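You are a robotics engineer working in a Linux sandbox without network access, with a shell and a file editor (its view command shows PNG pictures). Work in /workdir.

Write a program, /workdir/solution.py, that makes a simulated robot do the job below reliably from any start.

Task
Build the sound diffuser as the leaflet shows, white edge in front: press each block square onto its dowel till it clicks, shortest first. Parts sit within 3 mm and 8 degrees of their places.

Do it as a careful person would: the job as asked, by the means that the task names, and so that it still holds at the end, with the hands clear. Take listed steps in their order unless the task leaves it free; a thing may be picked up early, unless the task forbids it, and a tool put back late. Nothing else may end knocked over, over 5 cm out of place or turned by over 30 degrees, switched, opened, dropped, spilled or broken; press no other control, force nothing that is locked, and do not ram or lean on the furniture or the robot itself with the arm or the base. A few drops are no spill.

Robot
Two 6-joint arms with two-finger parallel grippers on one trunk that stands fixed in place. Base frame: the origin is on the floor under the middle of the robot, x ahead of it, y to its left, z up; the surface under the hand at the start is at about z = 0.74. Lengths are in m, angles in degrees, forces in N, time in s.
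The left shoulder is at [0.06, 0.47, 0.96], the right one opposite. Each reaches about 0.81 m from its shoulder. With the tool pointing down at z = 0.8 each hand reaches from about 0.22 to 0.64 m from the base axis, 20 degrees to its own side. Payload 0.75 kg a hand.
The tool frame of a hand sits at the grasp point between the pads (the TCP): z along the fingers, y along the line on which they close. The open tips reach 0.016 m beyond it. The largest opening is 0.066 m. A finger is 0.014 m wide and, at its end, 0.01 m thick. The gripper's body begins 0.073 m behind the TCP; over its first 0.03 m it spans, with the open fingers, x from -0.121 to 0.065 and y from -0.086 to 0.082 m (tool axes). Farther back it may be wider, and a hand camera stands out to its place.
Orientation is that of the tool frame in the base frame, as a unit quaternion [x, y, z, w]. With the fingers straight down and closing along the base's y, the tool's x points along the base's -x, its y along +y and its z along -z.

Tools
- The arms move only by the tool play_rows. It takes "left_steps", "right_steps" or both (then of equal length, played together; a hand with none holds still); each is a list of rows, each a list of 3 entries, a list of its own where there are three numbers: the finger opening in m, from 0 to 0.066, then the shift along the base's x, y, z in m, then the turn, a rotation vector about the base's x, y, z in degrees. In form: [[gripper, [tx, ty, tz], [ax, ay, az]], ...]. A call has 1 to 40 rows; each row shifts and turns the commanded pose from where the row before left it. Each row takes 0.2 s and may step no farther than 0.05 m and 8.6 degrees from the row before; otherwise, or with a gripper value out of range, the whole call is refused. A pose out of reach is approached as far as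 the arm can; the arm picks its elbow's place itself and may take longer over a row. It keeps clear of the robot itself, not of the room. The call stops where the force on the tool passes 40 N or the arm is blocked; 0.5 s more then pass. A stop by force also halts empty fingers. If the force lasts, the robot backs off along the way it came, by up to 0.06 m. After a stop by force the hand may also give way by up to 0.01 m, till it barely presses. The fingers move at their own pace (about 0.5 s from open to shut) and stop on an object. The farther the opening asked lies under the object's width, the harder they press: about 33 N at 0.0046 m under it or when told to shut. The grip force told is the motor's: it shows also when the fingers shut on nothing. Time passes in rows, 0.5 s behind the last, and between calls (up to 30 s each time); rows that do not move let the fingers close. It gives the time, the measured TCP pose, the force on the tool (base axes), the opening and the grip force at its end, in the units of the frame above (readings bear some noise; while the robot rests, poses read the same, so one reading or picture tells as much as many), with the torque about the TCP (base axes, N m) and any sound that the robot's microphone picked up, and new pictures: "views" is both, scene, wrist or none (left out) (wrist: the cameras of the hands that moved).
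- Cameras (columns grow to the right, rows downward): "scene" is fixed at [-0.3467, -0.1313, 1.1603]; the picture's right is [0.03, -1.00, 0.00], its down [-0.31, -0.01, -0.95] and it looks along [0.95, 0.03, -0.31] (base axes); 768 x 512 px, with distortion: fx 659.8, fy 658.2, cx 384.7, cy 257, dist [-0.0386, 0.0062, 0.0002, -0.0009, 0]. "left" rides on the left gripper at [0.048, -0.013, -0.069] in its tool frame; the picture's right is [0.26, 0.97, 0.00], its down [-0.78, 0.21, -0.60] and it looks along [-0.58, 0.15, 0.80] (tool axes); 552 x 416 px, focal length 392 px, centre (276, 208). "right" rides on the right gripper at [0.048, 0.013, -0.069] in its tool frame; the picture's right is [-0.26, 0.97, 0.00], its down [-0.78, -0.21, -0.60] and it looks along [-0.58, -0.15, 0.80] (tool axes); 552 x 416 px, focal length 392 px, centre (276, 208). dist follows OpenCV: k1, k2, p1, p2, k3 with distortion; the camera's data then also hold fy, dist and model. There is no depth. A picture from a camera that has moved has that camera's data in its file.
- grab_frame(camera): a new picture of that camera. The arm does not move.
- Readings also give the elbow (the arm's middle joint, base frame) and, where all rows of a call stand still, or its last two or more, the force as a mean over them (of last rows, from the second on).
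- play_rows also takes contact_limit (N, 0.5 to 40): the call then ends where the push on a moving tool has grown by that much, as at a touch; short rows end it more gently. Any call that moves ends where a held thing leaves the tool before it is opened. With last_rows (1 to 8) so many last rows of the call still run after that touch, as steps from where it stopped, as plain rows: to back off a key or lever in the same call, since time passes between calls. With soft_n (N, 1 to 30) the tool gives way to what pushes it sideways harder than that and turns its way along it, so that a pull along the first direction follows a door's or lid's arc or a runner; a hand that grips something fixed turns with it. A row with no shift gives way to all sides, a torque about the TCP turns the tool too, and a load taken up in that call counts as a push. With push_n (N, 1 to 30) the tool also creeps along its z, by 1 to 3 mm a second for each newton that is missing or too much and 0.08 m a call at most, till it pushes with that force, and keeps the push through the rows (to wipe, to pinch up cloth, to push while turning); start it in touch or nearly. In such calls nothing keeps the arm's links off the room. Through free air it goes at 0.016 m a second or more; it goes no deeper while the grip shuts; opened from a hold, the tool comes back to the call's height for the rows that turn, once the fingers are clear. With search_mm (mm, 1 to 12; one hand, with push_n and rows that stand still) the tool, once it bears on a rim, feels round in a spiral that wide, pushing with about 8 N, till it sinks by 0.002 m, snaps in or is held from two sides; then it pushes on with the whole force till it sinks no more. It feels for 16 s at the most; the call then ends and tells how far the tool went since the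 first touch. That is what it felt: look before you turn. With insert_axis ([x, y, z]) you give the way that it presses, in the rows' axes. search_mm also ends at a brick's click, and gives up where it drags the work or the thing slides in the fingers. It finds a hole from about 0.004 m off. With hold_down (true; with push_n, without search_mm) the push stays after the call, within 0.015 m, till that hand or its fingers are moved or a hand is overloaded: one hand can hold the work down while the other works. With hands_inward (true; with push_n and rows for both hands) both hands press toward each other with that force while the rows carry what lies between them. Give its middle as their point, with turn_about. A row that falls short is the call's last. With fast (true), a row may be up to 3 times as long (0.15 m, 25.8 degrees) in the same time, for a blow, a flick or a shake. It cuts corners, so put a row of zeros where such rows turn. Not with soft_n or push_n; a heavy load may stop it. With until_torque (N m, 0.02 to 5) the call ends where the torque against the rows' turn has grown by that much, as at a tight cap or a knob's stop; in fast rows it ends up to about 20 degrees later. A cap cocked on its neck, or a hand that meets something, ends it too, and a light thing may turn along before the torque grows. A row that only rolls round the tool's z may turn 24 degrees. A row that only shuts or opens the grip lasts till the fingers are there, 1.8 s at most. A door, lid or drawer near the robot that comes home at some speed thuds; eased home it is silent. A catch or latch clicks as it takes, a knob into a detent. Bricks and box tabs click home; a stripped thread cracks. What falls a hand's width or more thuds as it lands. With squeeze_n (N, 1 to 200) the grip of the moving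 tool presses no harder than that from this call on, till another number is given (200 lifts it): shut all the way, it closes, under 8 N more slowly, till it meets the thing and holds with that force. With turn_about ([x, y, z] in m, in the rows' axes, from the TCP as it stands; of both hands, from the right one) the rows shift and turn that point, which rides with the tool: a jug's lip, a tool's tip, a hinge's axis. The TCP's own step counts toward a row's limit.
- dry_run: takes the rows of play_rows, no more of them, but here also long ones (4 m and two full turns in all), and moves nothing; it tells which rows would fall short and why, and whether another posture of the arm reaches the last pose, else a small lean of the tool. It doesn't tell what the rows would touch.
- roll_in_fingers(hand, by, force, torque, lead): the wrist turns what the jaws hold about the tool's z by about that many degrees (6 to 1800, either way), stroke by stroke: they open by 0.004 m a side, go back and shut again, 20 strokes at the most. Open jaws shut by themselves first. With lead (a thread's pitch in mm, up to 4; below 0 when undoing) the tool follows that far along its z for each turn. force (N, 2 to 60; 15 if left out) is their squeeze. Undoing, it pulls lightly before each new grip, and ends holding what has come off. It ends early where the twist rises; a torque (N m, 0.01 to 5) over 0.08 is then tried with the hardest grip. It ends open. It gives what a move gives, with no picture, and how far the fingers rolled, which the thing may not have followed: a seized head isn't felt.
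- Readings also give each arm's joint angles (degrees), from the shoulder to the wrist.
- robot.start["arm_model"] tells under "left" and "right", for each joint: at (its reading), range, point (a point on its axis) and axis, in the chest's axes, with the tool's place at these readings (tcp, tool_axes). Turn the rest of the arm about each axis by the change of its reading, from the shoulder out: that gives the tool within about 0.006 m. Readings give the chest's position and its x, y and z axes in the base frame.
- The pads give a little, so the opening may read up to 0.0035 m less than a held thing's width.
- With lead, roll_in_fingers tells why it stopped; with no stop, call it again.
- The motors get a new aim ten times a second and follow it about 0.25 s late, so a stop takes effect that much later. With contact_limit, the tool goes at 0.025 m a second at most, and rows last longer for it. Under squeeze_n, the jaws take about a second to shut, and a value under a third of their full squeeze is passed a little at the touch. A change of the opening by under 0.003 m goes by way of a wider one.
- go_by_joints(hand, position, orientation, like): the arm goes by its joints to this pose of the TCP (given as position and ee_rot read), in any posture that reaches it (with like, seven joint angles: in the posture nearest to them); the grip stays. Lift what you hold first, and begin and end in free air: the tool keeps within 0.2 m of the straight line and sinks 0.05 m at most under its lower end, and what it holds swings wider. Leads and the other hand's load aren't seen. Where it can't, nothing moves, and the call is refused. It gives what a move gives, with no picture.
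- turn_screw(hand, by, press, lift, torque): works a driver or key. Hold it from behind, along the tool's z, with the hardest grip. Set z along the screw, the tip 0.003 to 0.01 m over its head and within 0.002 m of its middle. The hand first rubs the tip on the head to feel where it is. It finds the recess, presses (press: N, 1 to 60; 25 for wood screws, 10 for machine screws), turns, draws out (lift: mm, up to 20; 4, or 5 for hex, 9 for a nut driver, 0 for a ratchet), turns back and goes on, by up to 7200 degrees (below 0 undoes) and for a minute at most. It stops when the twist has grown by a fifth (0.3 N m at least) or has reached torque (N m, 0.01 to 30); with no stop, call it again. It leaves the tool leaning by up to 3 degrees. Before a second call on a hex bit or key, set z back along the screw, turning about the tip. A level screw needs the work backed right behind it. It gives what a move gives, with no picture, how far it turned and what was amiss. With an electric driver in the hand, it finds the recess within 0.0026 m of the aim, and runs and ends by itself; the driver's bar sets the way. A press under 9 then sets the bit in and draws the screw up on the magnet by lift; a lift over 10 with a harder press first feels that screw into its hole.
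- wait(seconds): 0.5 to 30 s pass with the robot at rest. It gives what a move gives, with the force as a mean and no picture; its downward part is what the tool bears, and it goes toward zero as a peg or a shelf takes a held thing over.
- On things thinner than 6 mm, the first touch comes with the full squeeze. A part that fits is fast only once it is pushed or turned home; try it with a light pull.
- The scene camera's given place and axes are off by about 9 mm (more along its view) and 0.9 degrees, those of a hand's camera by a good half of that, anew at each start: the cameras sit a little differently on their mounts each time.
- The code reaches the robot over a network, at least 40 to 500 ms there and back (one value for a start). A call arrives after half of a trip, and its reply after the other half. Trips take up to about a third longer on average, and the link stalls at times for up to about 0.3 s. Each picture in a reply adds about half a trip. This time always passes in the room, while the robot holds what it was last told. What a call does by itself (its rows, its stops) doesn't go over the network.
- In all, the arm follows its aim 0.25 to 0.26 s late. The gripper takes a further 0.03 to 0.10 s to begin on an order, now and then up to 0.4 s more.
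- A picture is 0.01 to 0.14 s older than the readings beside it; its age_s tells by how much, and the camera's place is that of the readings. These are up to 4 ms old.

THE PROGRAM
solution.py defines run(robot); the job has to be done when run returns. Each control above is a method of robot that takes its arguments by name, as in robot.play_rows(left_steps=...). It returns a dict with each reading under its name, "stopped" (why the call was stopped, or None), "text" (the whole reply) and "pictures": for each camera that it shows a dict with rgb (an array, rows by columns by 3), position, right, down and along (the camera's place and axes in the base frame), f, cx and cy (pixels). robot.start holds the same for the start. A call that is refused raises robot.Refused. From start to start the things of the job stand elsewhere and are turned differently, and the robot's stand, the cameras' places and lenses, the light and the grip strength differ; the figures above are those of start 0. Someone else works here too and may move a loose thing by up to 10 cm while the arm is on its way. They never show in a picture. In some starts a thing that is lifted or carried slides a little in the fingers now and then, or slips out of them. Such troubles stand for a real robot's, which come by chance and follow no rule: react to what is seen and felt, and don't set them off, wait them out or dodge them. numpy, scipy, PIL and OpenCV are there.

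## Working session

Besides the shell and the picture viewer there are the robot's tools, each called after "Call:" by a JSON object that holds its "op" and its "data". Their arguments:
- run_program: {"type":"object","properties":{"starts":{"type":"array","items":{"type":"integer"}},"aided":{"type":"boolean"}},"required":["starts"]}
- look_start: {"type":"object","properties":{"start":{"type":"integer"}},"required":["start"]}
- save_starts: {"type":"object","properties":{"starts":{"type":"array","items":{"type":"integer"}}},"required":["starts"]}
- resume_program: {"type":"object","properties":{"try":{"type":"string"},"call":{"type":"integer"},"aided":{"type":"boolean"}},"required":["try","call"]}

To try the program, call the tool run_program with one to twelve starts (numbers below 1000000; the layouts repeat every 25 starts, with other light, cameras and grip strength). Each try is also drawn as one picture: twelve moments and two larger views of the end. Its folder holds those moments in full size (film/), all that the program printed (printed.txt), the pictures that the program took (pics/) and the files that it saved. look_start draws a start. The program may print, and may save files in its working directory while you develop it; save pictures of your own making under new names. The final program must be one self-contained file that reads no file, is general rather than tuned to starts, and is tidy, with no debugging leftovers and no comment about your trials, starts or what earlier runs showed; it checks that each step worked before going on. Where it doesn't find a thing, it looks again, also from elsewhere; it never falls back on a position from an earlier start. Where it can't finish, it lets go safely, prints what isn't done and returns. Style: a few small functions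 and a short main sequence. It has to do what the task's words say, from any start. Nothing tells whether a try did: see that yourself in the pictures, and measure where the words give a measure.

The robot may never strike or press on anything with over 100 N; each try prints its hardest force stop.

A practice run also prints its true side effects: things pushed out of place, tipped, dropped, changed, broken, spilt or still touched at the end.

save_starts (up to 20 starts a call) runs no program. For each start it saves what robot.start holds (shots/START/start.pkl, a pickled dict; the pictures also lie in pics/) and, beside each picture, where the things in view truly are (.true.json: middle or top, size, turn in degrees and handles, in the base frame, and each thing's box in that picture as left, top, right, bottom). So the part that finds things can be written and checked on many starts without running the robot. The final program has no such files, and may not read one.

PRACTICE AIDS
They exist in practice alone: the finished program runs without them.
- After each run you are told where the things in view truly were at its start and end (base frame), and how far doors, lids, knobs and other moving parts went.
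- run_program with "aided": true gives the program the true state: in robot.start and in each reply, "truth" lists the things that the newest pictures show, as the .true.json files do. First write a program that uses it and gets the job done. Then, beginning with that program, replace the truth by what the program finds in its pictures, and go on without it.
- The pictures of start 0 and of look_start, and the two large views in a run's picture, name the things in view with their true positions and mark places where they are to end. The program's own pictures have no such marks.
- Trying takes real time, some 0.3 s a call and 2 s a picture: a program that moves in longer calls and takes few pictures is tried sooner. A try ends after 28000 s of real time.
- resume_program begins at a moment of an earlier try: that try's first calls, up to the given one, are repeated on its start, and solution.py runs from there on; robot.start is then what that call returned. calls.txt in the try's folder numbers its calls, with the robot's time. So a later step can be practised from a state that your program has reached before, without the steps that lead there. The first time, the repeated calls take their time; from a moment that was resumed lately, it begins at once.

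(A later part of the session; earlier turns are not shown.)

Call:
{"op": "run_program", "data": {"starts": [10], "aided": true}}

```text
start 10: the program ran to its end; ended at 50 s after 43 calls; force stops 0; side effects: none; picture: runs/004_start10/film.png
truly, at the start (base frame, m): diffuser base middle [0.555, -0.228, 0.761], turned -47.0 degrees; low block middle [0.337, 0.059, 0.774], turned -45.0 degrees; short block middle [0.288, 0.011, 0.761], turned -45.0 degrees; tall block middle [0.386, 0.108, 0.786], turned -45.0 degrees; short block middle [0.337, -0.038, 0.761], turned -45.0 degrees; long block middle [0.435, 0.157, 0.799], turned -45.0 degrees; low block middle [0.386, 0.011, 0.774], turned -45.0 degrees; long block middle [0.484, 0.108, 0.799], turned -45.0 degrees; short block middle [0.386, -0.087, 0.761], turned -45.0 degrees; tall block middle [0.435, 0.059, 0.786], turned -45.0 degrees; long block middle [0.532, 0.059, 0.799], turned -45.0 degrees; tall block middle [0.484, 0.011, 0.786], turned -45.0 degrees; tall block middle [0.532, -0.038, 0.786], turned -45.0 degrees; low block middle [0.435, -0.038, 0.774], turned -45.0 degrees; short block middle [0.435, -0.136, 0.761], turned -45.0 degrees; low block middle [0.484, -0.087, 0.774], turned -45.0 degrees
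truly, at the end (base frame, m): diffuser base middle [0.555, -0.228, 0.761], turned -47.0 degrees; low block middle [0.337, 0.059, 0.774], turned -45.0 degrees; short block middle [0.288, 0.011, 0.761], turned -45.0 degrees; tall block middle [0.386, 0.108, 0.786], turned -45.0 degrees; short block middle [0.337, -0.038, 0.761], turned -45.0 degrees; long block middle [0.435, 0.157, 0.799], turned -45.0 degrees; low block middle [0.386, 0.011, 0.774], turned -45.0 degrees; long block middle [0.484, 0.108, 0.799], turned -45.0 degrees; short block middle [0.386, -0.087, 0.761], turned -45.0 degrees; tall block middle [0.435, 0.059, 0.786], turned -45.0 degrees; long block middle [0.532, 0.059, 0.799], turned -45.0 degrees; tall block middle [0.484, 0.011, 0.786], turned -45.0 degrees; tall block middle [0.532, -0.038, 0.786], turned -45.0 degrees; low block middle [0.435, -0.038, 0.774], turned -45.0 degrees; short block middle [0.435, -0.136, 0.761], turned -45.0 degrees; low block middle [0.484, -0.087, 0.774], turned -45.0 degrees
err mm [-1.4  0.2 -8.3] [ 0.3  1.7 -0. ] F [5.1, 2.2, -1.8] w 0.0659 0.1 None
step r t 26.9 p [ 0.4795 -0.2964  0.9191] [43.  -1.1  1.5] err mm [-2.4 -0.2 -8.9] [ 0.4  1.9 -0. ] F [4.4, 2.6, -2.8] w 0.0659 0.0 None
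step r t 27.8 p [ 0.4781 -0.297   0.9203] [43.  -1.4  1.5] err mm [-3.8 -0.8 -9.7] [ 0.2  2.  -0. ] F [1.9, 0.9, -2.4] w 0.0659 0.0 None
step r t 28.7 p [ 0.4774 -0.2973  0.922 ] [43.  -1.5  1.6] err mm [ -4.5  -1.1 -10. ] [ 0.1  2.1 -0. ] F [1.8, -0.3, -2.8] w 0.0659 0.1 None
step r t 29.6 p [ 0.4772 -0.2974  0.9233] [43.  -1.5  1.7] err mm [ -4.7  -1.2 -10.7] [ 0.2  2.3 -0. ] F [0.6, -0.7, -2.9] w 0.0659 0.1 None
step r t 30.5 p [ 0.4775 -0.2973  0.9235] [43.  -1.5  1.6] err mm [-4.4 -1.1 -8.5] [ 0.1  2.1 -0. ] F [1.7, 0.3, -2.2] w 0.0659 0.1 None
step r t 31.4 p [ 0.479  -0.2966  0.9237] [43.  -1.1  1.5] err mm [-2.9 -0.4 -6.3] [ 0.4  1.9 -0. ] F [1.6, 0.7, -1.3] w 0.0659 0.1 None
step r t 32.3 p [ 0.4802 -0.2961  0.9234] [43.1 -0.7  1.3] err mm [-1.7  0.1 -4.6] [0.4 1.4 0.1] F [3.9, 1.5, 0.9] w 0.0659 0.1 None
step r t 33.2 p [ 0.4807 -0.2959  0.9234] [42.9 -0.6  1.3] err mm [-1.2  0.3 -2.6] [ 0.6  1.3 -0.1] F [3.5, 1.1, -0.1] w 0.0659 0.1 None
step r t 34.0 p [ 0.4814 -0.2955  0.9235] [42.9 -0.3  1.2] err mm [-0.5  0.7 -0.5] [ 0.7  1.  -0.1] F [2.7, 1.0, 0.7] w 0.0659 0.1 None
(-0.1, 0.1, 0) r t 35.7 p [ 0.4815 -0.2957  0.8687] [42.9  0.2  0.9] err mm [-0.4  0.5  4.7] [ 0.8  0.4 -0.1] F [1.6, 1.4, 2.2] w 0.0659 0.0 None
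(-0.06, 0.06, 0) r t 37.4 p [ 0.5056 -0.2756  0.8262] [43.  -0.5  1.2] err mm [-5.5 -6.7  2.2] [ 0.5  1.2 -0. ] F [-5.9, -2.4, 0.0] w 0.0659 0.0 None
(-0.06, 0.06, 15) r t 39.3 p [ 0.5047 -0.2691  0.8168] [43.  13.9  1.6] err mm [-6.4 -0.2 -7.2] [0.4 1.8 0.4] F [6.0, 3.1, -3.1] w 0.0659 0.0 None
(-0.06, 0.06, 30) r t 41.3 p [ 0.5055 -0.2677  0.8171] [42.7 29.1  1.9] err mm [-5.6  1.2 -6.9] [0.6 1.8 0.6] F [4.5, 2.1, -3.2] w 0.0659 0.0 None
(0.0, 0.06, 30) r t 43.0 p [ 0.5491 -0.232   0.8229] [42.4 29.6  1.4] err mm [-5.9 -4.  -1.1] [0.7 1.1 0.2] F [-5.4, -1.9, 1.9] w 0.0659 0.0 None
(0.06, 0.05, 30) r t 44.9 p [ 0.5947 -0.1918  0.8112] [42.5 29.5  1.4] err mm [-4.2 -4.7 -2.8] [0.5 1.2 0.2] F [-6.8, -3.6, 1.2] w 0.0659 0.1 None
(0.06, 0.05, 45) r t 46.8 p [ 0.5922 -0.1864  0.8   ] [42.4 43.9  1.8] err mm [ -6.7   0.7 -14. ] [0.2 1.7 0.7] F [6.6, 2.8, -4.7] w 0.0659 0.0 None
(-0.06, 0.1, -15) r t 50.0 p [ 0.5081 -0.272   0.864 ] [ 42.9 -15.2   1.3] err mm [-3.  -3.1  0. ] [ 0.8  1.  -0.4] F [-6.9, -3.7, 1.2] w 0.0659 0.0 None
```

```bash
cd /workdir; ls -la runs/004_start10 runs/004_start10/pics | head -30; head -48 runs/004_start10/printed.txt | cut -c1-400; head -5 runs/004_start10/calls.txt | cut -c1-200
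```

```text
runs/004_start10:
total 20380
drwxr-xr-x 4 agent agent     4096 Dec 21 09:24 .
drwxr-xr-x 4 agent agent     4096 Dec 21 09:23 ..
-rw-r--r-- 1 agent agent      843 Jan  1  1970 calls.txt
drwxr-xr-x 2 agent agent     4096 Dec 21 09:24 film
-rw-r--r-- 1 agent agent  1264874 Jan  1  1970 film.png
-rw-r--r-- 1 agent agent 19568898 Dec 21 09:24 log.pkl
drwxr-xr-x 2 agent agent     4096 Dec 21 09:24 pics
-rw-r--r-- 1 agent agent     7393 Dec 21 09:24 printed.txt
-rw-r--r-- 1 agent agent     1182 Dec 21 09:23 solution.py

runs/004_start10/pics:
total 7784
drwxr-xr-x 2 agent agent   4096 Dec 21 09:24 .
drwxr-xr-x 4 agent agent   4096 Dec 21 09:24 ..
-rw-r--r-- 1 agent agent    198 Jan  1  1970 000_left.json
-rw-r--r-- 1 agent agent 276121 Jan  1  1970 000_left.png
-rw-r--r-- 1 agent agent    200 Jan  1  1970 000_right.json
-rw-r--r-- 1 agent agent 314528 Jan  1  1970 000_right.png
-rw-r--r-- 1 agent agent    278 Jan  1  1970 000_scene.json
-rw-r--r-- 1 agent agent 471853 Jan  1  1970 000_scene.png
-rw-r--r-- 1 agent agent    198 Jan  1  1970 002_right.json
-rw-r--r-- 1 agent agent 292455 Jan  1  1970 002_right.png
-rw-r--r-- 1 agent agent    278 Jan  1  1970 002_scene.json
-rw-r--r-- 1 agent agent 470535 Jan  1  1970 002_scene.png
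-rw-r--r-- 1 agent agent    199 Jan  1  1970 041_right.json
-rw-r--r-- 1 agent agent 275740 Jan  1  1970 041_right.png
-rw-r--r-- 1 agent agent    277 Jan  1  1970 041_scene.json
-rw-r--r-- 1 agent agent 470498 Jan  1  1970 041_scene.png
/workdir/runs/004_start10 2 ['Refused', 'start']
<class 'list'> {'name': 'diffuser base', 'centre': [0.555, -0.228, 0.761], 'size': [0.18, 0.18, 0.042], 'yaw': -47.0, 'tilt': 0, 'foot_top_z': [0.74, 0.782]}
 l t 2.1 p [0.3891 0.0045 0.9549] [-42.5  -1.1  -0.6] err mm [-10.9   4.5   4.9] [0.4 1.2 2.5] F [-3.9, 3.2, 0.2] w 0.0661 0.0 None
 r t 4.2 p [ 0.4759 -0.2966  0.9248] [42.8 -0.6  1.2] err mm [-6.  -0.4  0.8] [ 0.5  1.3 -0.2] F [-4.5, -1.7, -0.8] w 0.0659 0.1 None
t: 4.2
left_position: [0.3895, 0.0043, 0.9549]
left_ee_rot: [0.362, 0.932, -0.003, -0.01]
left_ft_force: [-2.2, 3.4, 0.4]
left_torque: [-0.01, -0.08, 0.09]
left_gripper_width: 0.0661
left_finger_force: 0.1
left_joint angles: [54.4, 58.7, 0.0, 13.9, 0.9, 108.3, 12.2]
left_elbow: [0.2278, 0.2361, 1.0637]
right_position: [0.4759, -0.2966, 0.9248]
right_ee_rot: [-0.365, 0.931, 0.008, -0.009]
right_ft_force: [-4.5, -1.7, -0.8]
right_torque: [-0.08, 0.03, -0.03]
right_gripper_width: 0.0659
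right_finger_force: 0.1
right_joint angles: [22.3, 22.1, 0.0, 85.5, 0.9, 73.3, -20.8]
right_elbow: [0.2183, -0.4081, 1.2163]
right joints allow a turn about the tool's z of: [190.0, -150.0]
chest position: [-0.0, 0.0002, 0.96]
chest axes: [[1.0, 0.0, 0.0], [0.0, 1.0, 0.0], [0.0, 0.0, 1.0]]
dict_keys(['stopped', 'text', 't', 'left_position', 'left_ee_rot', 'left_ft_force', 'left_torque', 'left_gripper_width', 'left_finger_force', 'left_joint angles', 'left_elbow', 'right_position', 'right_ee_rot', 'right_ft_force', 'right_torque', 'right_gripper_width', 'right_finger_force', 'right_joint angles', 'right_elbow', "right joints allow a turn about the tool's z of", 'chest position', 'che
zero r t 5.3 p [ 0.4764 -0.2963  0.925 ] [43.  -0.5  1.2] err mm [-5.5 -0.1  1. ] [ 0.5  1.2 -0. ] F [-5.5, -1.5, -0.1] w 0.0659 0.1 None
zero r t 6.2 p [ 0.4765 -0.2961  0.9252] [42.9 -0.5  1.2] err mm [-5.4  0.1  1.2] [ 0.5  1.2 -0.1] F [-5.6, -2.0, -1.2] w 0.0659 0.1 None
zero r t 7.1 p [ 0.4766 -0.2961  0.9253] [42.9 -0.4  1.1] err mm [-5.3  0.1  1.3] [ 0.6  1.1 -0.1] F [-5.2, -1.5, -0.4] w 0.0659 0.1 None
step r t 8.0 p [ 0.477  -0.2961  0.9251] [43.1 -0.4  1.1] err mm [-6.2  1.6  1.1] [0.6 1.1 0.1] F [-5.6, -2.3, 0.1] w 0.0659 0.0 None
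step r t 8.9 p [ 0.4795 -0.2978  0.9252] [43.1 -0.3  1.1] err mm [-5.1  1.3  1.2] [0.6 1.  0.1] F [-5.3, -1.6, -1.2] w 0.0659 0.1 None
step r t 9.9 p [ 0.481  -0.2989  0.925 ] [43.1 -0.3  1.1] err mm [-5.   1.7  1. ] [0.6 1.  0.1] F [-6.7, -1.5, -0.1] w 0.0659 0.1 None
step r t 10.7 p [ 0.4826 -0.2996  0.925 ] [43.1 -0.3  1.1] err mm [-4.7  2.5  1. ] [0.6 1.  0.1] F [-6.1, -0.9, -0.8] w 0.0659 0.0 None
step r t 11.6 p [ 0.4841 -0.3017  0.9245] [43.1 -0.3  1.2] err mm [-4.6  1.8  0.5] [0.7 1.  0.1] F [-6.0, -1.4, -1.3] w 0.0659 0.1 None
step r t 12.5 p [ 0.4842 -0.3018  0.9245] [43.1 -0.3  1.2] err mm [-3.1  0.3  0.5] [0.7 1.  0.1] F [-3.5, -0.8, -0.7] w 0.0659 0.0 None
step r t 13.4 p [ 0.4843 -0.3017  0.9245] [43.1 -0.3  1.1] err mm [-1.7 -1.1  0.5] [0.6 1.  0.1] F [-1.1, -1.6, 0.0] w 0.0659 0.0 None
step r t 14.3 p [ 0.4844 -0.3017  0.9245] [42.9 -0.3  1.1] err mm [-0.2 -2.6  0.5] [ 0.6  1.  -0.1] F [-0.2, -0.4, 0.3] w 0.0659 0.2 None
step r t 15.2 p [ 0.4839 -0.3013  0.9243] [42.9 -0.3  1.1] err mm [ 0.7 -3.6  0.3] [ 0.6  1.  -0.1] F [0.3, -0.7, 1.1] w 0.0659 0.2 None
step r t 16.1 p [ 0.4827 -0.3002  0.9224] [42.9 -0.4  1.1] err mm [ 0.8 -4.  -1.6] [ 0.6  1.1 -0.1] F [4.3, 1.6, 0.7] w 0.0659 0.1 None
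step r t 17.0 p [ 0.4822 -0.299   0.9224] [42.9 -0.4  1.1] err mm [-1.1 -4.2 -1.6] [ 0.6  1.1 -0.1] F [-2.6, -0.8, -0.2] w 0.0659 0.1 None
step r t 17.9 p [ 0.4822 -0.2986  0.9227] [42.9 -0.3  1.2] err mm [-2.6 -5.1 -1.3] [ 0.7  1.  -0.1] F [-5.0, -2.8, -0.4] w 0.0659 0.1 None
step r t 18.8 p [ 0.4841 -0.2969  0.9238] [42.9 -0.3  1.2] err mm [-2.2 -4.8 -0.2] [ 0.7  1.  -0.1] F [-5.4, -2.7, -0.9] w 0.0659 0.1 None
step r t 19.6 p [ 0.486  -0.2953  0.9236] [42.9 -0.3  1.1] err mm [-1.7 -4.6 -0.4] [ 0.6  1.  -0.1] F [-6.1, -3.3, -0.4] w 0.0659 0.1 None
step r t 20.5 p [ 0.4873 -0.2932  0.9242] [42.9 -0.3  1.2] err mm [-1.9 -3.8  0.2] [ 0.7  1.  -0.1] F [-6.1, -2.8, 0.0] w 0.0659 0.2 None
step r t 21.4 p [ 0.4875 -0.293   0.9239] [42.9 -0.3  1.2] err mm [-0.2 -2.3 -0.1] [ 0.7  1.  -0.1] F [-0.5, -0.3, 0.9] w 0.0659 0.1 None
step r t 22.3 p [ 0.4865 -0.2933  0.9215] [42.9 -0.5  1.2] err mm [ 0.2 -1.2 -2.5] [ 0.5  1.2 -0.1] F [4.6, 1.1, 0.7] w 0.0659 0.1 None
step r t 23.2 p [ 0.4842 -0.2942  0.918 ] [42.9 -0.8  1.3] err mm [-0.6 -0.7 -6. ] [ 0.4  1.5 -0.1] F [6.2, 2.6, -0.5] w 0.0659 0.1 None
step r t 24.1 p [ 0.4821 -0.295   0.9162] [42.9 -1.1  1.4] err mm [-1.2 -0.2 -7.8] [ 0.3  1.7 -0.1] F [7.4, 3.7, 0.6] w 0.0659 0.0 None
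step r t 25.0 p [ 0.4806 -0.2957  0.9165] [42.9 -1.1  1.4] err mm [-1.3  0.5 -7.5] [ 0.3  1.7 -0.1] F [6.6, 3.9, 0.3] w 0.0659 0.0 None
1 2.1 s play_rows
2 4.2 s play_rows
3 5.3 s play_rows
4 6.2 s play_rows
5 7.1 s play_rows
```

```bash
cd /workdir; cat > dev/sheet.py <<'E'
import pickle,cv2,numpy as np,sys
def sheet(ims,out,cols=3,scale=1.0,labels=None):
    ims=[cv2.resize(i,None,fx=scale,fy=scale,interpolation=cv2.INTER_AREA if scale<1 else cv2.INTER_CUBIC).copy() for i in ims]
    h=max(i.shape[0] for i in ims);w=max(i.shape[1] for i in ims)
    rows=(len(ims)+cols-1)//cols
    S=np.zeros((rows*h,cols*w,3),np.uint8)
    for k,i in enumerate(ims):
        if labels: cv2.putText(i,str(labels[k]),(5,18),0,.6,(255,0,0),2)
        S[k//cols*h:k//cols*h+i.shape[0],k%cols*w:k%cols*w+i.shape[1]]=i
    cv2.imwrite(out,S[:,:,::-1],[cv2.IMWRITE_JPEG_QUALITY,90])
if __name__=='__main__':
    L=pickle.load(open(sys.argv[1]+'/log.pkl','rb'))
    cams=sys.argv[2].split(',');ims=[];lab=[]
    lo,hi=(int(sys.argv[3]),int(sys.argv[4])) if len(sys.argv)>4 else (0,9999)
    for k,r in enumerate(L):
        for c in cams:
            if lo<=k<=hi and c in (r.get('pictures') or {}): ims.append(r['pictures'][c]['rgb']);lab.append(f'{k} {c}')
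    sheet(ims,'/workdir/v/a.jpg',int(sys.argv[5]) if len(sys.argv)>5 else 3,float(sys.argv[6]) if len(sys.argv)>6 else 1,lab)
E
python3 dev/sheet.py runs/004_start10 right 1 99
```

```text
(no output)
```

View /workdir/v/a.jpg

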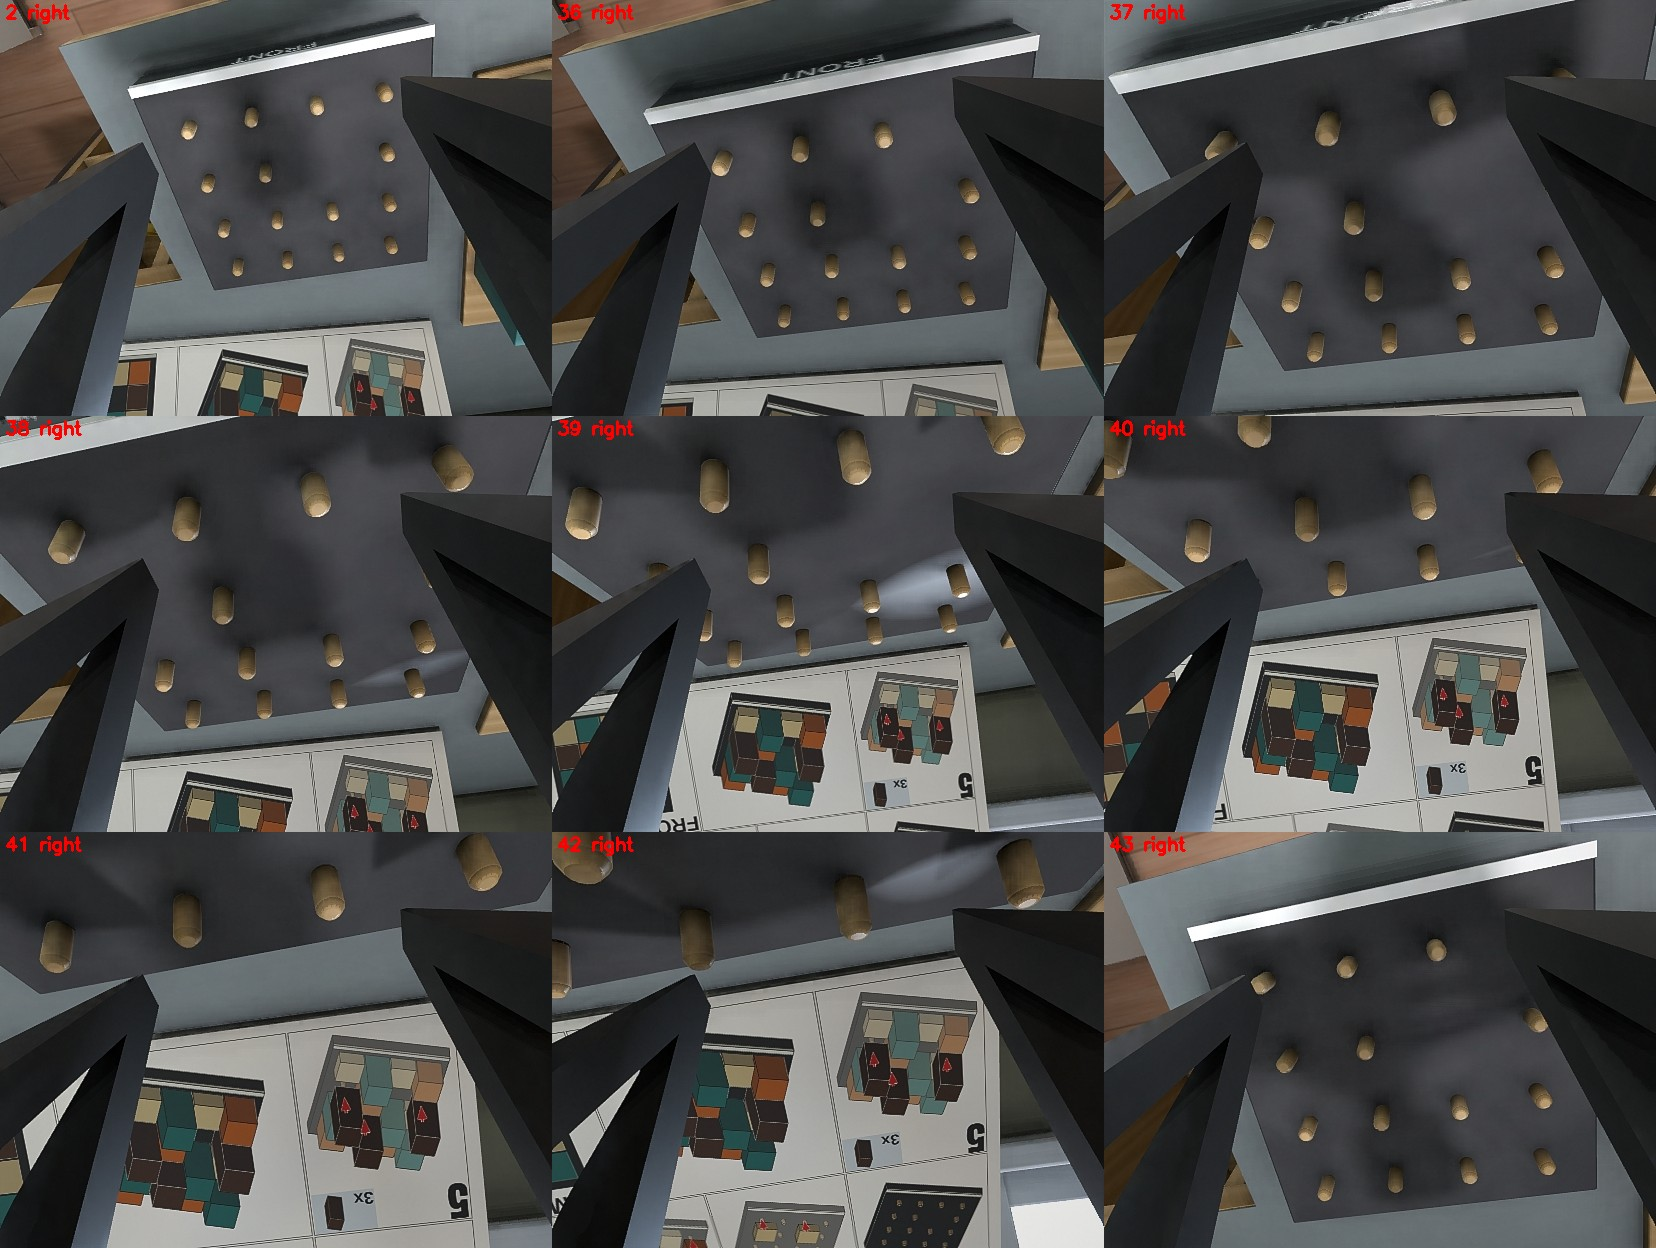

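```bash
cd /workdir; cat > dev/geo1.py <<'E'
import pickle,cv2,numpy as np,sys
sys.path.insert(0,'/workdir/dev')
from sheet import sheet
from scipy.spatial.transform import Rotation as Rot
np.set_printoptions(precision=4,suppress=True,linewidth=200)
L=pickle.load(open('runs/004_start10/log.pkl','rb'))
y=np.radians(-47);Rb=Rot.from_euler('z',y).as_matrix();tb=np.array([0.555,-0.228,0.74])
cells=[(r,c) for r in range(4) for c in range(4) if (r,c)!=(2,1)]
ims=[]
for k in [2,36,37,38,39,43]:
    p=L[k]['pictures']['right'];im=p['rgb'].copy()
    R=np.array([p['right'],p['down'],p['along']])
    def pr(X):
        q=(X@Rb.T+tb-p['position'])@R.T;return q[:,:2]/q[:,2:]*p['f']+[p['cx'],p['cy']]
    for z,col in[(0.024,(255,0,0)),(0.042,(0,255,0))]:
        for u in pr(np.array([[(c-1.5)*.04,(1.5-r)*.04,z] for r,c in cells])): cv2.circle(im,tuple(np.int32(u)),2,col,-1)
    cv2.polylines(im,[np.int32(pr(np.array([[-.09,-.09,.024],[.09,-.09,.024],[.09,.09,.024],[-.09,.09,.024]])))],True,(255,255,0))
    ims.append(im)
sheet(ims,'v/a.jpg',3,1)
a=L[41]['pictures']['right']['rgb'][0:180,0:400];b=L[36]['pictures']['right']['rgb'][0:180,60:260];c=L[36]['pictures']['right']['rgb'][0:180,330:530]
cv2.imwrite('v/b.png',cv2.resize(np.vstack([a,np.hstack([b,c])]),None,fx=3,fy=3,interpolation=cv2.INTER_CUBIC)[:,:,::-1])
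E
python3 dev/geo1.py
```

```text
(no output)
```

View /workdir/v/a.jpg

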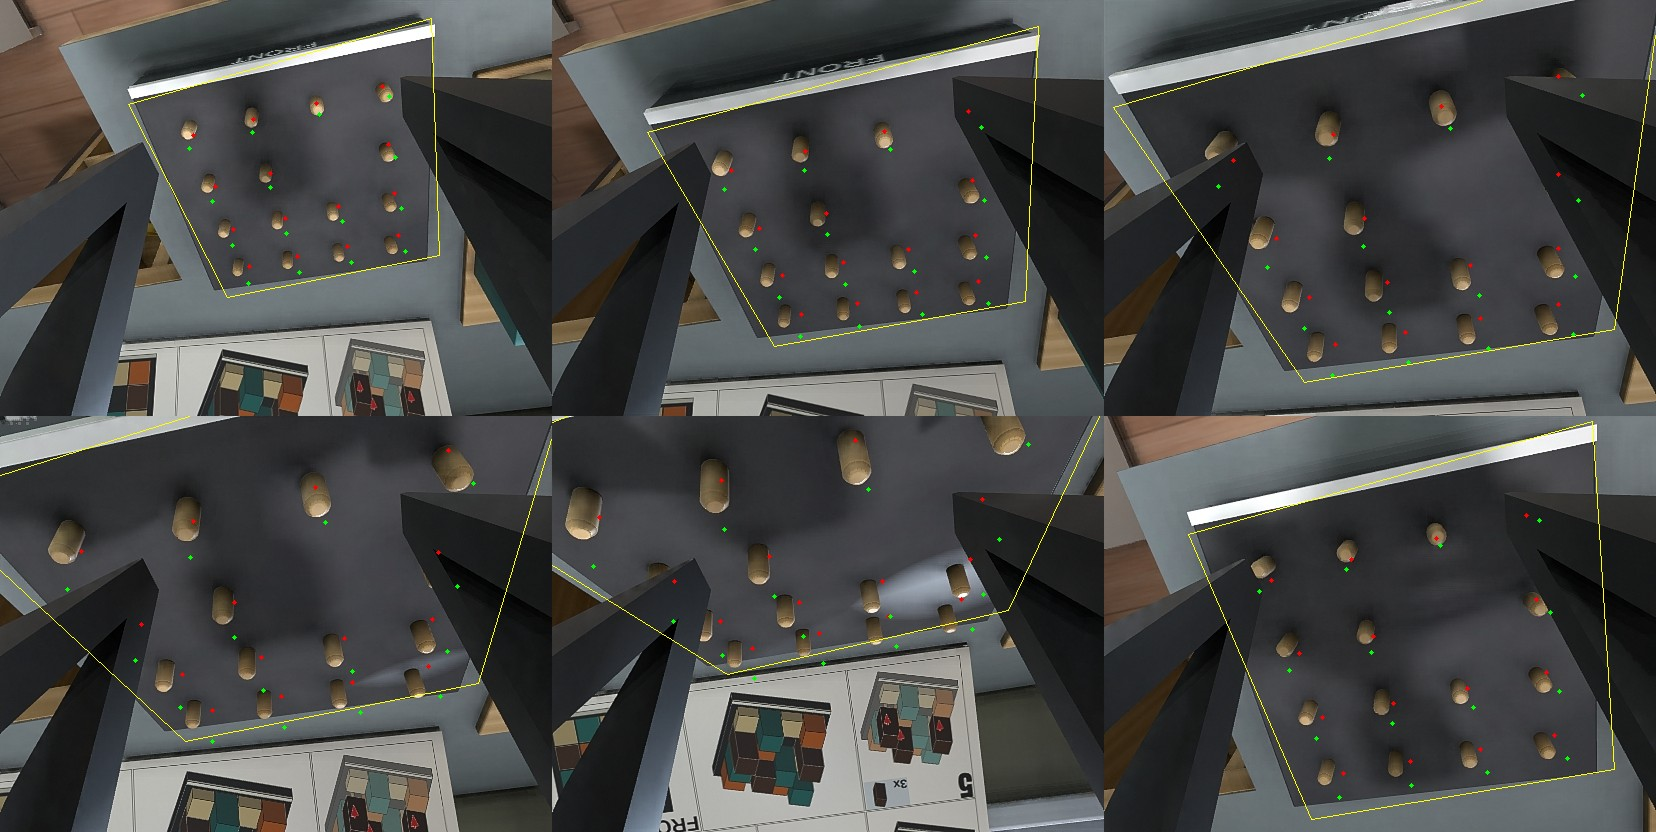

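View /workdir/v/b.png

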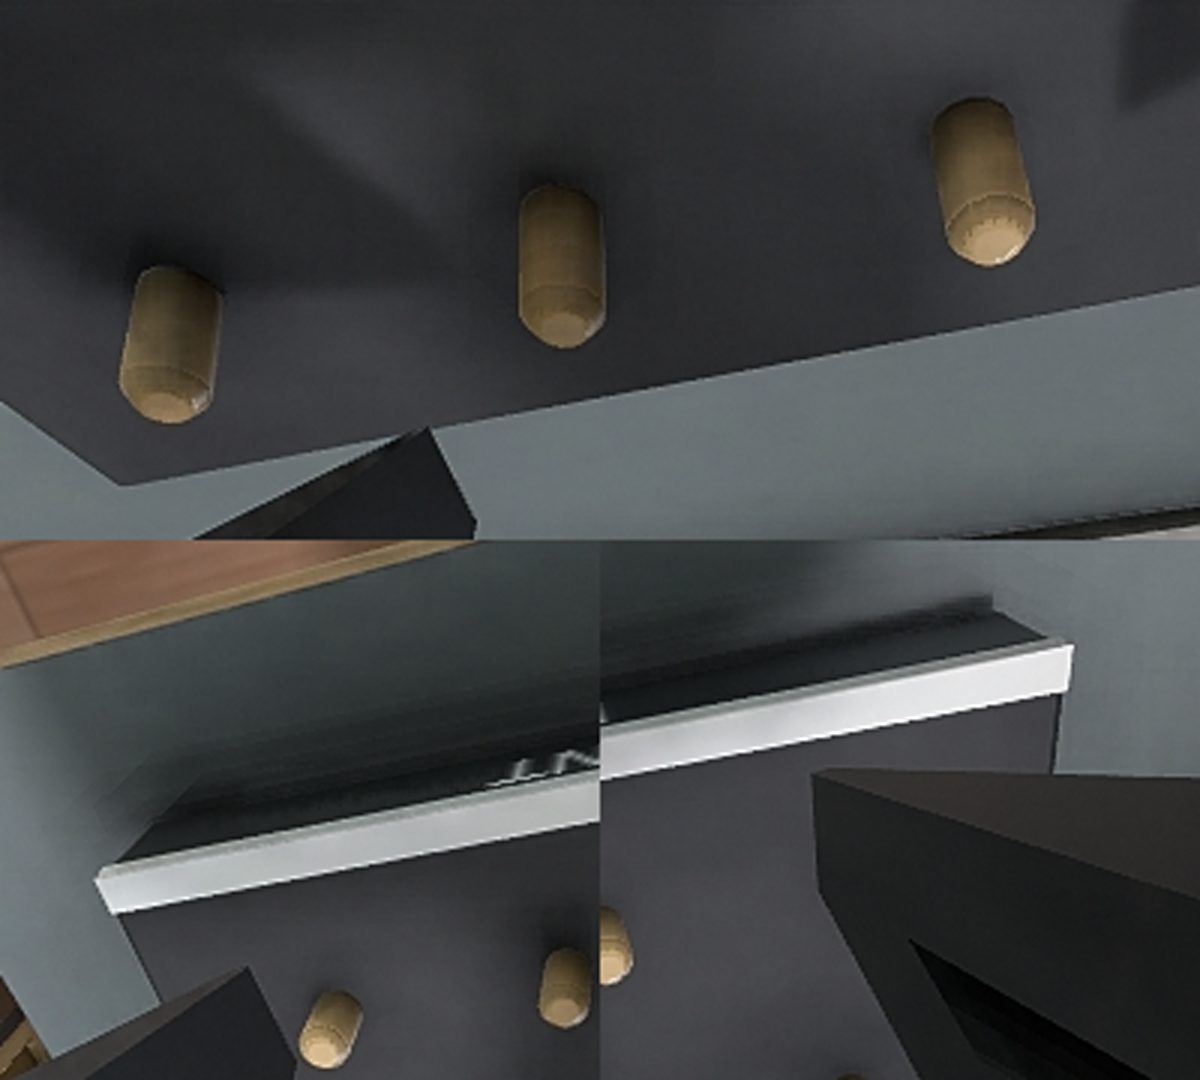

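```bash
cd /workdir; cat > dev/edge0.py <<'E'
import numpy as np,cv2
from scipy.spatial.transform import Rotation as Rot
from scipy.optimize import least_squares
def pose(R=np.eye(3),p=(0,0,0)):
    T=np.eye(4);T[:3,:3]=R;T[:3,3]=p;return T
def twist(x): return pose(Rot.from_rotvec(x[3:]).as_matrix(),x[:3])
def untwist(T): return np.r_[T[:3,3],Rot.from_matrix(T[:3,:3]).as_rotvec()]
inv=np.linalg.inv
def app(T,X): return X@T[:3,:3].T+T[:3,3]
def lathe(rings,sides,phase):
    a=phase+2*np.pi*np.arange(sides)/sides
    V=np.vstack([np.c_[r*np.cos(a),r*np.sin(a),np.full(sides,z)] for r,z in rings])
    F=[list(range(sides))[::-1],[len(V)-sides+i for i in range(sides)]]
    F+=[[k*sides+i,k*sides+(i+1)%sides,(k+1)*sides+(i+1)%sides,(k+1)*sides+i] for k in range(len(rings)-1) for i in range(sides)]
    return V,F
class Mesh:
    def __init__(s,V,F,smooth=False):
        s.V=V;s.smooth=smooth
        N=np.array([np.cross(V[f[1]]-V[f[0]],V[f[2]]-V[f[1]]) for f in F]);s.N=N/np.linalg.norm(N,axis=1)[:,None]
        s.D=np.array([n@V[f[0]] for n,f in zip(s.N,F)])
        own={(f[i],f[(i+1)%len(f)]):k for k,f in enumerate(F) for i in range(len(f))}
        s.E=np.array([(a,b,k,own[b,a]) for (a,b),k in own.items() if a<b])
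def box(lo,hi):
    V,F=lathe([(2**.5,-1),(2**.5,1)],4,np.pi/4);lo=np.array(lo,float);hi=np.array(hi,float)
    return Mesh((lo+hi)/2+V*(hi-lo)/2,F)
def dowel(x,y,z,r,h,rt,ch):
    V,F=lathe([(r,0),(r,h-ch),(rt,h)],20,0);return Mesh(V+[x,y,z],F,True)
class View:
    def __init__(s,p):
        s.p=p;s.T=pose(np.array([p['right'],p['down'],p['along']]).T,p['position'])
        u,_,v=np.linalg.svd(s.T[:3,:3]);s.T[:3,:3]=u@v
        s.f=p['f'];s.c=np.array([p['cx']-.5,p['cy']-.5]);s.rgb=p['rgb']
        s.img=cv2.GaussianBlur(np.float32(p['rgb']),(0,0),0.6);s.mask=np.ones(p['rgb'].shape[:2],bool)
    def pr(s,Q): return Q[...,:2]/np.maximum(Q[...,2:],1e-4)*s.f+s.c
def samples(parts,view,step=5):
    """parts: list of (mesh, T cam<-mesh). returns part idx, vertex a, b, frac"""
    out=[]
    for i,(m,T) in enumerate(parts):
        eye=inv(T)[:3,3];fr=m.N@eye>m.D
        a,b,f,g=m.E.T
        keep=(fr[f]^fr[g]) if m.smooth else (fr[f]|fr[g])
        Q=app(T,m.V);U=view.pr(Q)
        for a,b in m.E[keep,:2]:
            if min(Q[a,2],Q[b,2])<0.01: continue
            n=int(min(200,np.linalg.norm(U[a]-U[b])/step))+1
            for t in (np.arange(n)+.5)/n: out.append((i,a,b,t))
    out=np.array(out);S=out[:,:3].astype(int);t=out[:,3]
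    Q=points(parts,S,t)[0];U=view.pr(Q);h,w=view.mask.shape
    ok=(U[:,0]>3)&(U[:,0]<w-4)&(U[:,1]>3)&(U[:,1]<h-4)
    ok[ok]=view.mask[U[ok,1].astype(int),U[ok,0].astype(int)]
    for i,(m,T) in enumerate(parts):
        Ti=inv(T);eye=Ti[:3,3];d=Q@Ti[:3,:3].T
        den=d@m.N.T;num=m.D-1e-4-m.N@eye
        with np.errstate(all='ignore'): r=num/den
        t0=np.where(den<0,r,0).max(1);t1=np.where(den>0,r,1).min(1)
        ok&=~((t0<t1)&(t0<0.999)&(S[:,0]!=i))
    return S[ok],t[ok]
def points(parts,S,t):
    off=np.cumsum([0]+[len(m.V) for m,T in parts]);V=np.vstack([app(T,m.V) for m,T in parts])
    A=V[off[S[:,0]]+S[:,1]];B=V[off[S[:,0]]+S[:,2]]
    return A+(B-A)*t[:,None],B-A
def normals(view,Q,D):
    U=view.pr(Q);d=view.pr(Q+1e-3*D)-U;d/=np.linalg.norm(d,axis=1)[:,None]+1e-12
    return U,np.c_[-d[:,1],d[:,0]]
def search(view,U,N,rad):
    s=np.arange(-rad-1,rad+1.01,.5);Tn=np.c_[N[:,1],-N[:,0]];prof=0
    for k in(-1,0,1):
        P=(U[:,None]+s[None,:,None]*N[:,None]+k*Tn[:,None]).astype('f4')
        prof=prof+cv2.remap(view.img,P[...,0],P[...,1],cv2.INTER_LINEAR,borderMode=cv2.BORDER_REPLICATE)/3
    g=np.linalg.norm(prof[:,2:]-prof[:,:-2],axis=2);s=s[1:-1]
    sc=g[:,1:-1]*np.exp(-.5*(s[1:-1]/(0.6*rad))**2)*((g[:,1:-1]>=g[:,2:])&(g[:,1:-1]>g[:,:-2]))
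    j=sc.argmax(1)+1;i=np.arange(len(g));a,b,c=g[i,j-1],g[i,j],g[i,j+1]
    d=s[j]+.5*np.clip(.5*(a-c)/np.minimum(a-2*b+c,-1e-6),-.5,.5)
    return d,np.where(sc.max(1)>0,b,0)
def draw(view,parts,scale=1):
    S,t=samples(parts,view,3);U=view.pr(points(parts,S,t)[0]);im=cv2.resize(view.rgb,None,fx=scale,fy=scale,interpolation=cv2.INTER_CUBIC)
    for u in U: im[int((u[1]+.5)*scale),int((u[0]+.5)*scale)]=(255,0,255)
    return im
E
cat > dev/geo2.py <<'E'
import pickle,sys
sys.path.insert(0,'/workdir/dev')
from sheet import sheet
from edge0 import *
np.set_printoptions(precision=2,suppress=True,linewidth=200)
L=pickle.load(open('runs/004_start10/log.pkl','rb'))
Tb=pose(Rot.from_euler('z',-47,degrees=True).as_matrix(),[0.555,-0.228,0.74])
cells=[(r,c) for r in range(4) for c in range(4) if (r,c)!=(2,1)]
names='half top r h rt ch sw sz0 sz1 sx sy yoff halfy'.split()
g0=np.array([90,26,4,16,2,3,7,25,28,90.5,90.5,0,90.])
def model(g):
    half,top,r,h,rt,ch,sw,sz0,sz1,sx,sy,yoff,hy=g/1000
    return [box([-half,-hy,0],[half,hy,top]),box([-sx,-sy,sz0],[sx,-sy+sw,sz1])]+[dowel((c-1.5)*.04,(1.5-q)*.04+yoff,top,r,h,rt,ch) for q,c in cells]
ks=[2,36,37,38,39,40,41,42,43];Vs=[];Ts=[]
mask=np.ones((416,552),np.uint8)
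cv2.fillPoly(mask,[np.array([(0,205),(145,137),(164,172),(110,416),(0,416)]),np.array([(396,72),(552,74),(552,410),(396,116)])],0)
corr=np.eye(4)
for k in ks:
    v=View(L[k]['pictures']['right']);v.mask=mask>0;Vs.append(v)
    T=inv(v.T@corr)@Tb
    # blobs
    rgb=np.float32(v.rgb);m=((rgb[...,0]-rgb[...,2])>0.12*rgb[...,0]+6)&(mask>0)
    n,lab,st,ce=cv2.connectedComponentsWithStats(np.uint8(m));ce=ce[1:][(st[1:,4]>60)&(st[1:,4]<2600)]
    X=np.array([[(c-1.5)*.04,(1.5-r)*.04,.033] for r,c in cells])
    if k==2:
        for it in range(3):
            U=v.pr(app(T,X));D=np.linalg.norm(U[:,None]-ce,axis=2);ok=D.min(1)<18;tg=ce[D.argmin(1)]
            x=least_squares(lambda x:(v.pr(app(twist(x)@T,X))-tg)[ok].ravel(),np.zeros(6),loss='soft_l1').x;T=twist(x)@T
    M=model(g0)
    for rad in[12,8,6,4,3,3]:
        parts=[(m,T) for m in M];S,t=samples(parts,v);Q,D=points(parts,S,t);U,N=normals(v,Q,D);d,w=search(v,U,N,rad);ok=w>4
        x=least_squares(lambda x:(((v.pr(app(twist(x),Q))-U)*N).sum(1)-d)[ok],np.zeros(6),loss='cauchy',f_scale=rad/5,x_scale=[.001]*3+[.01]*3).x;T=twist(x)@T
    Ts.append(T);corr=inv(v.T)@Tb@inv(T)
g=g0.copy()
for it in range(4):
    M=model(g);data=[]
    for v,T in zip(Vs,Ts):
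        parts=[(m,T) for m in M];S,t=samples(parts,v,4);Q,D=points(parts,S,t);U,N=normals(v,Q,D);d,w=search(v,U,N,3);ok=w>4
        data.append((S[ok],t[ok],(U+N*d[:,None])[ok],N[ok]))
    cache={}
    def res(x):
        key=x[:len(g)].tobytes()
        if key not in cache: cache[key]=model(x[:len(g)])
        M=cache[key];r=[(x[:len(g)]-g0)/3]
        for i,(v,T,(S,t,U,N)) in enumerate(zip(Vs,Ts,data)):
            T2=twist(x[len(g)+6*i:][:6])@T
            r.append(((v.pr(points([(m,T2) for m in M],S,t)[0])-U)*N).sum(1))
        return np.concatenate(r)
    o=least_squares(res,np.r_[g,np.zeros(6*len(Ts))],loss='cauchy',f_scale=.4,x_scale='jac',max_nfev=10)
    Ts=[twist(o.x[len(g)+6*i:][:6])@T for i,T in enumerate(Ts)];g=o.x[:len(g)]
    print(dict(zip(names,g.round(2).tolist())),np.median(abs(o.fun)))
for k,v,T in zip(ks,Vs,Ts):
    Tool=pose(Rot.from_quat(L[k]['right_ee_rot']).as_matrix(),L[k]['right_position'])
    true=Tb@inv(T)@inv(v.T)@Tool
    print(k,'tcp err mm',(true[:3,3]-Tool[:3,3])*1000,'rot tool axes',np.degrees(untwist(inv(Tool)@true)[3:]),'camtool',untwist(inv(Tool)@v.T)*[1000,1000,1000,57.3,57.3,57.3])
sheet([draw(v,[(m,T) for m in model(g)]) for v,T in zip(Vs,Ts)],'v/a.jpg',3,1)
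E
time python3 dev/geo2.py
```

```text
{'half': 89.27, 'top': 26.91, 'r': 3.93, 'h': 14.07, 'rt': 2.43, 'ch': 1.92, 'sw': 6.88, 'sz0': 25.76, 'sz1': 28.24, 'sx': 95.55, 'sy': 89.94, 'yoff': 1.17, 'halfy': 90.04} 0.16890316284081502
{'half': 89.25, 'top': 26.88, 'r': 3.95, 'h': 13.92, 'rt': 2.57, 'ch': 1.84, 'sw': 6.95, 'sz0': 26.4, 'sz1': 28.45, 'sx': 95.78, 'sy': 90.01, 'yoff': 1.26, 'halfy': 90.1} 0.15205722335097016
{'half': 89.25, 'top': 26.88, 'r': 3.95, 'h': 13.92, 'rt': 2.57, 'ch': 1.84, 'sw': 6.95, 'sz0': 26.4, 'sz1': 28.45, 'sx': 95.78, 'sy': 90.01, 'yoff': 1.26, 'halfy': 90.1} 0.1460600867431481
{'half': 89.25, 'top': 26.88, 'r': 3.95, 'h': 13.92, 'rt': 2.57, 'ch': 1.84, 'sw': 6.95, 'sz0': 26.4, 'sz1': 28.45, 'sx': 95.78, 'sy': 90.01, 'yoff': 1.26, 'halfy': 90.1} 0.1460600867431481
2 tcp err mm [2.77 3.48 4.76] rot tool axes [ 1.24  0.56 -3.66] camtool [ 48.11  12.78 -69.32 -25.61 -33.39 100.91]
36 tcp err mm [2.83 3.93 5.08] rot tool axes [ 1.2   0.64 -3.89] camtool [ 48.11  12.48 -69.01 -25.64 -33.29 100.96]
37 tcp err mm [2.57 3.85 5.08] rot tool axes [ 1.21  0.59 -3.87] camtool [ 48.    12.49 -69.12 -25.64 -33.3  100.89]
38 tcp err mm [0.93 3.6  5.27] rot tool axes [ 0.82  0.6  -4.28] camtool [ 47.96  12.3  -69.09 -25.64 -33.3  100.9 ]
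39 tcp err mm [-1.28  3.39  5.08] rot tool axes [ 0.27  0.55 -4.45] camtool [ 48.1   12.49 -68.93 -25.64 -33.36 100.94]
40 tcp err mm [-1.52  3.56  5.16] rot tool axes [ 0.46  0.56 -4.41] camtool [ 48.1   12.45 -69.42 -25.6  -33.34 100.84]
41 tcp err mm [-1.22  3.35  5.  ] rot tool axes [ 0.45  0.63 -4.39] camtool [ 48.23  12.53 -69.4  -25.59 -33.4  100.92]
42 tcp err mm [-3.47  3.39  4.7 ] rot tool axes [-0.07  0.41 -4.49] camtool [ 48.22  12.79 -69.23 -25.59 -33.33 100.97]
43 tcp err mm [ 4.81 16.65 16.7 ] rot tool axes [ 1.34  5.43 -3.23] camtool [ 48.07  12.33 -69.18 -25.73 -33.26 100.91]
real	0m18.189s
user	0m16.350s
sys	0m3.666s
```

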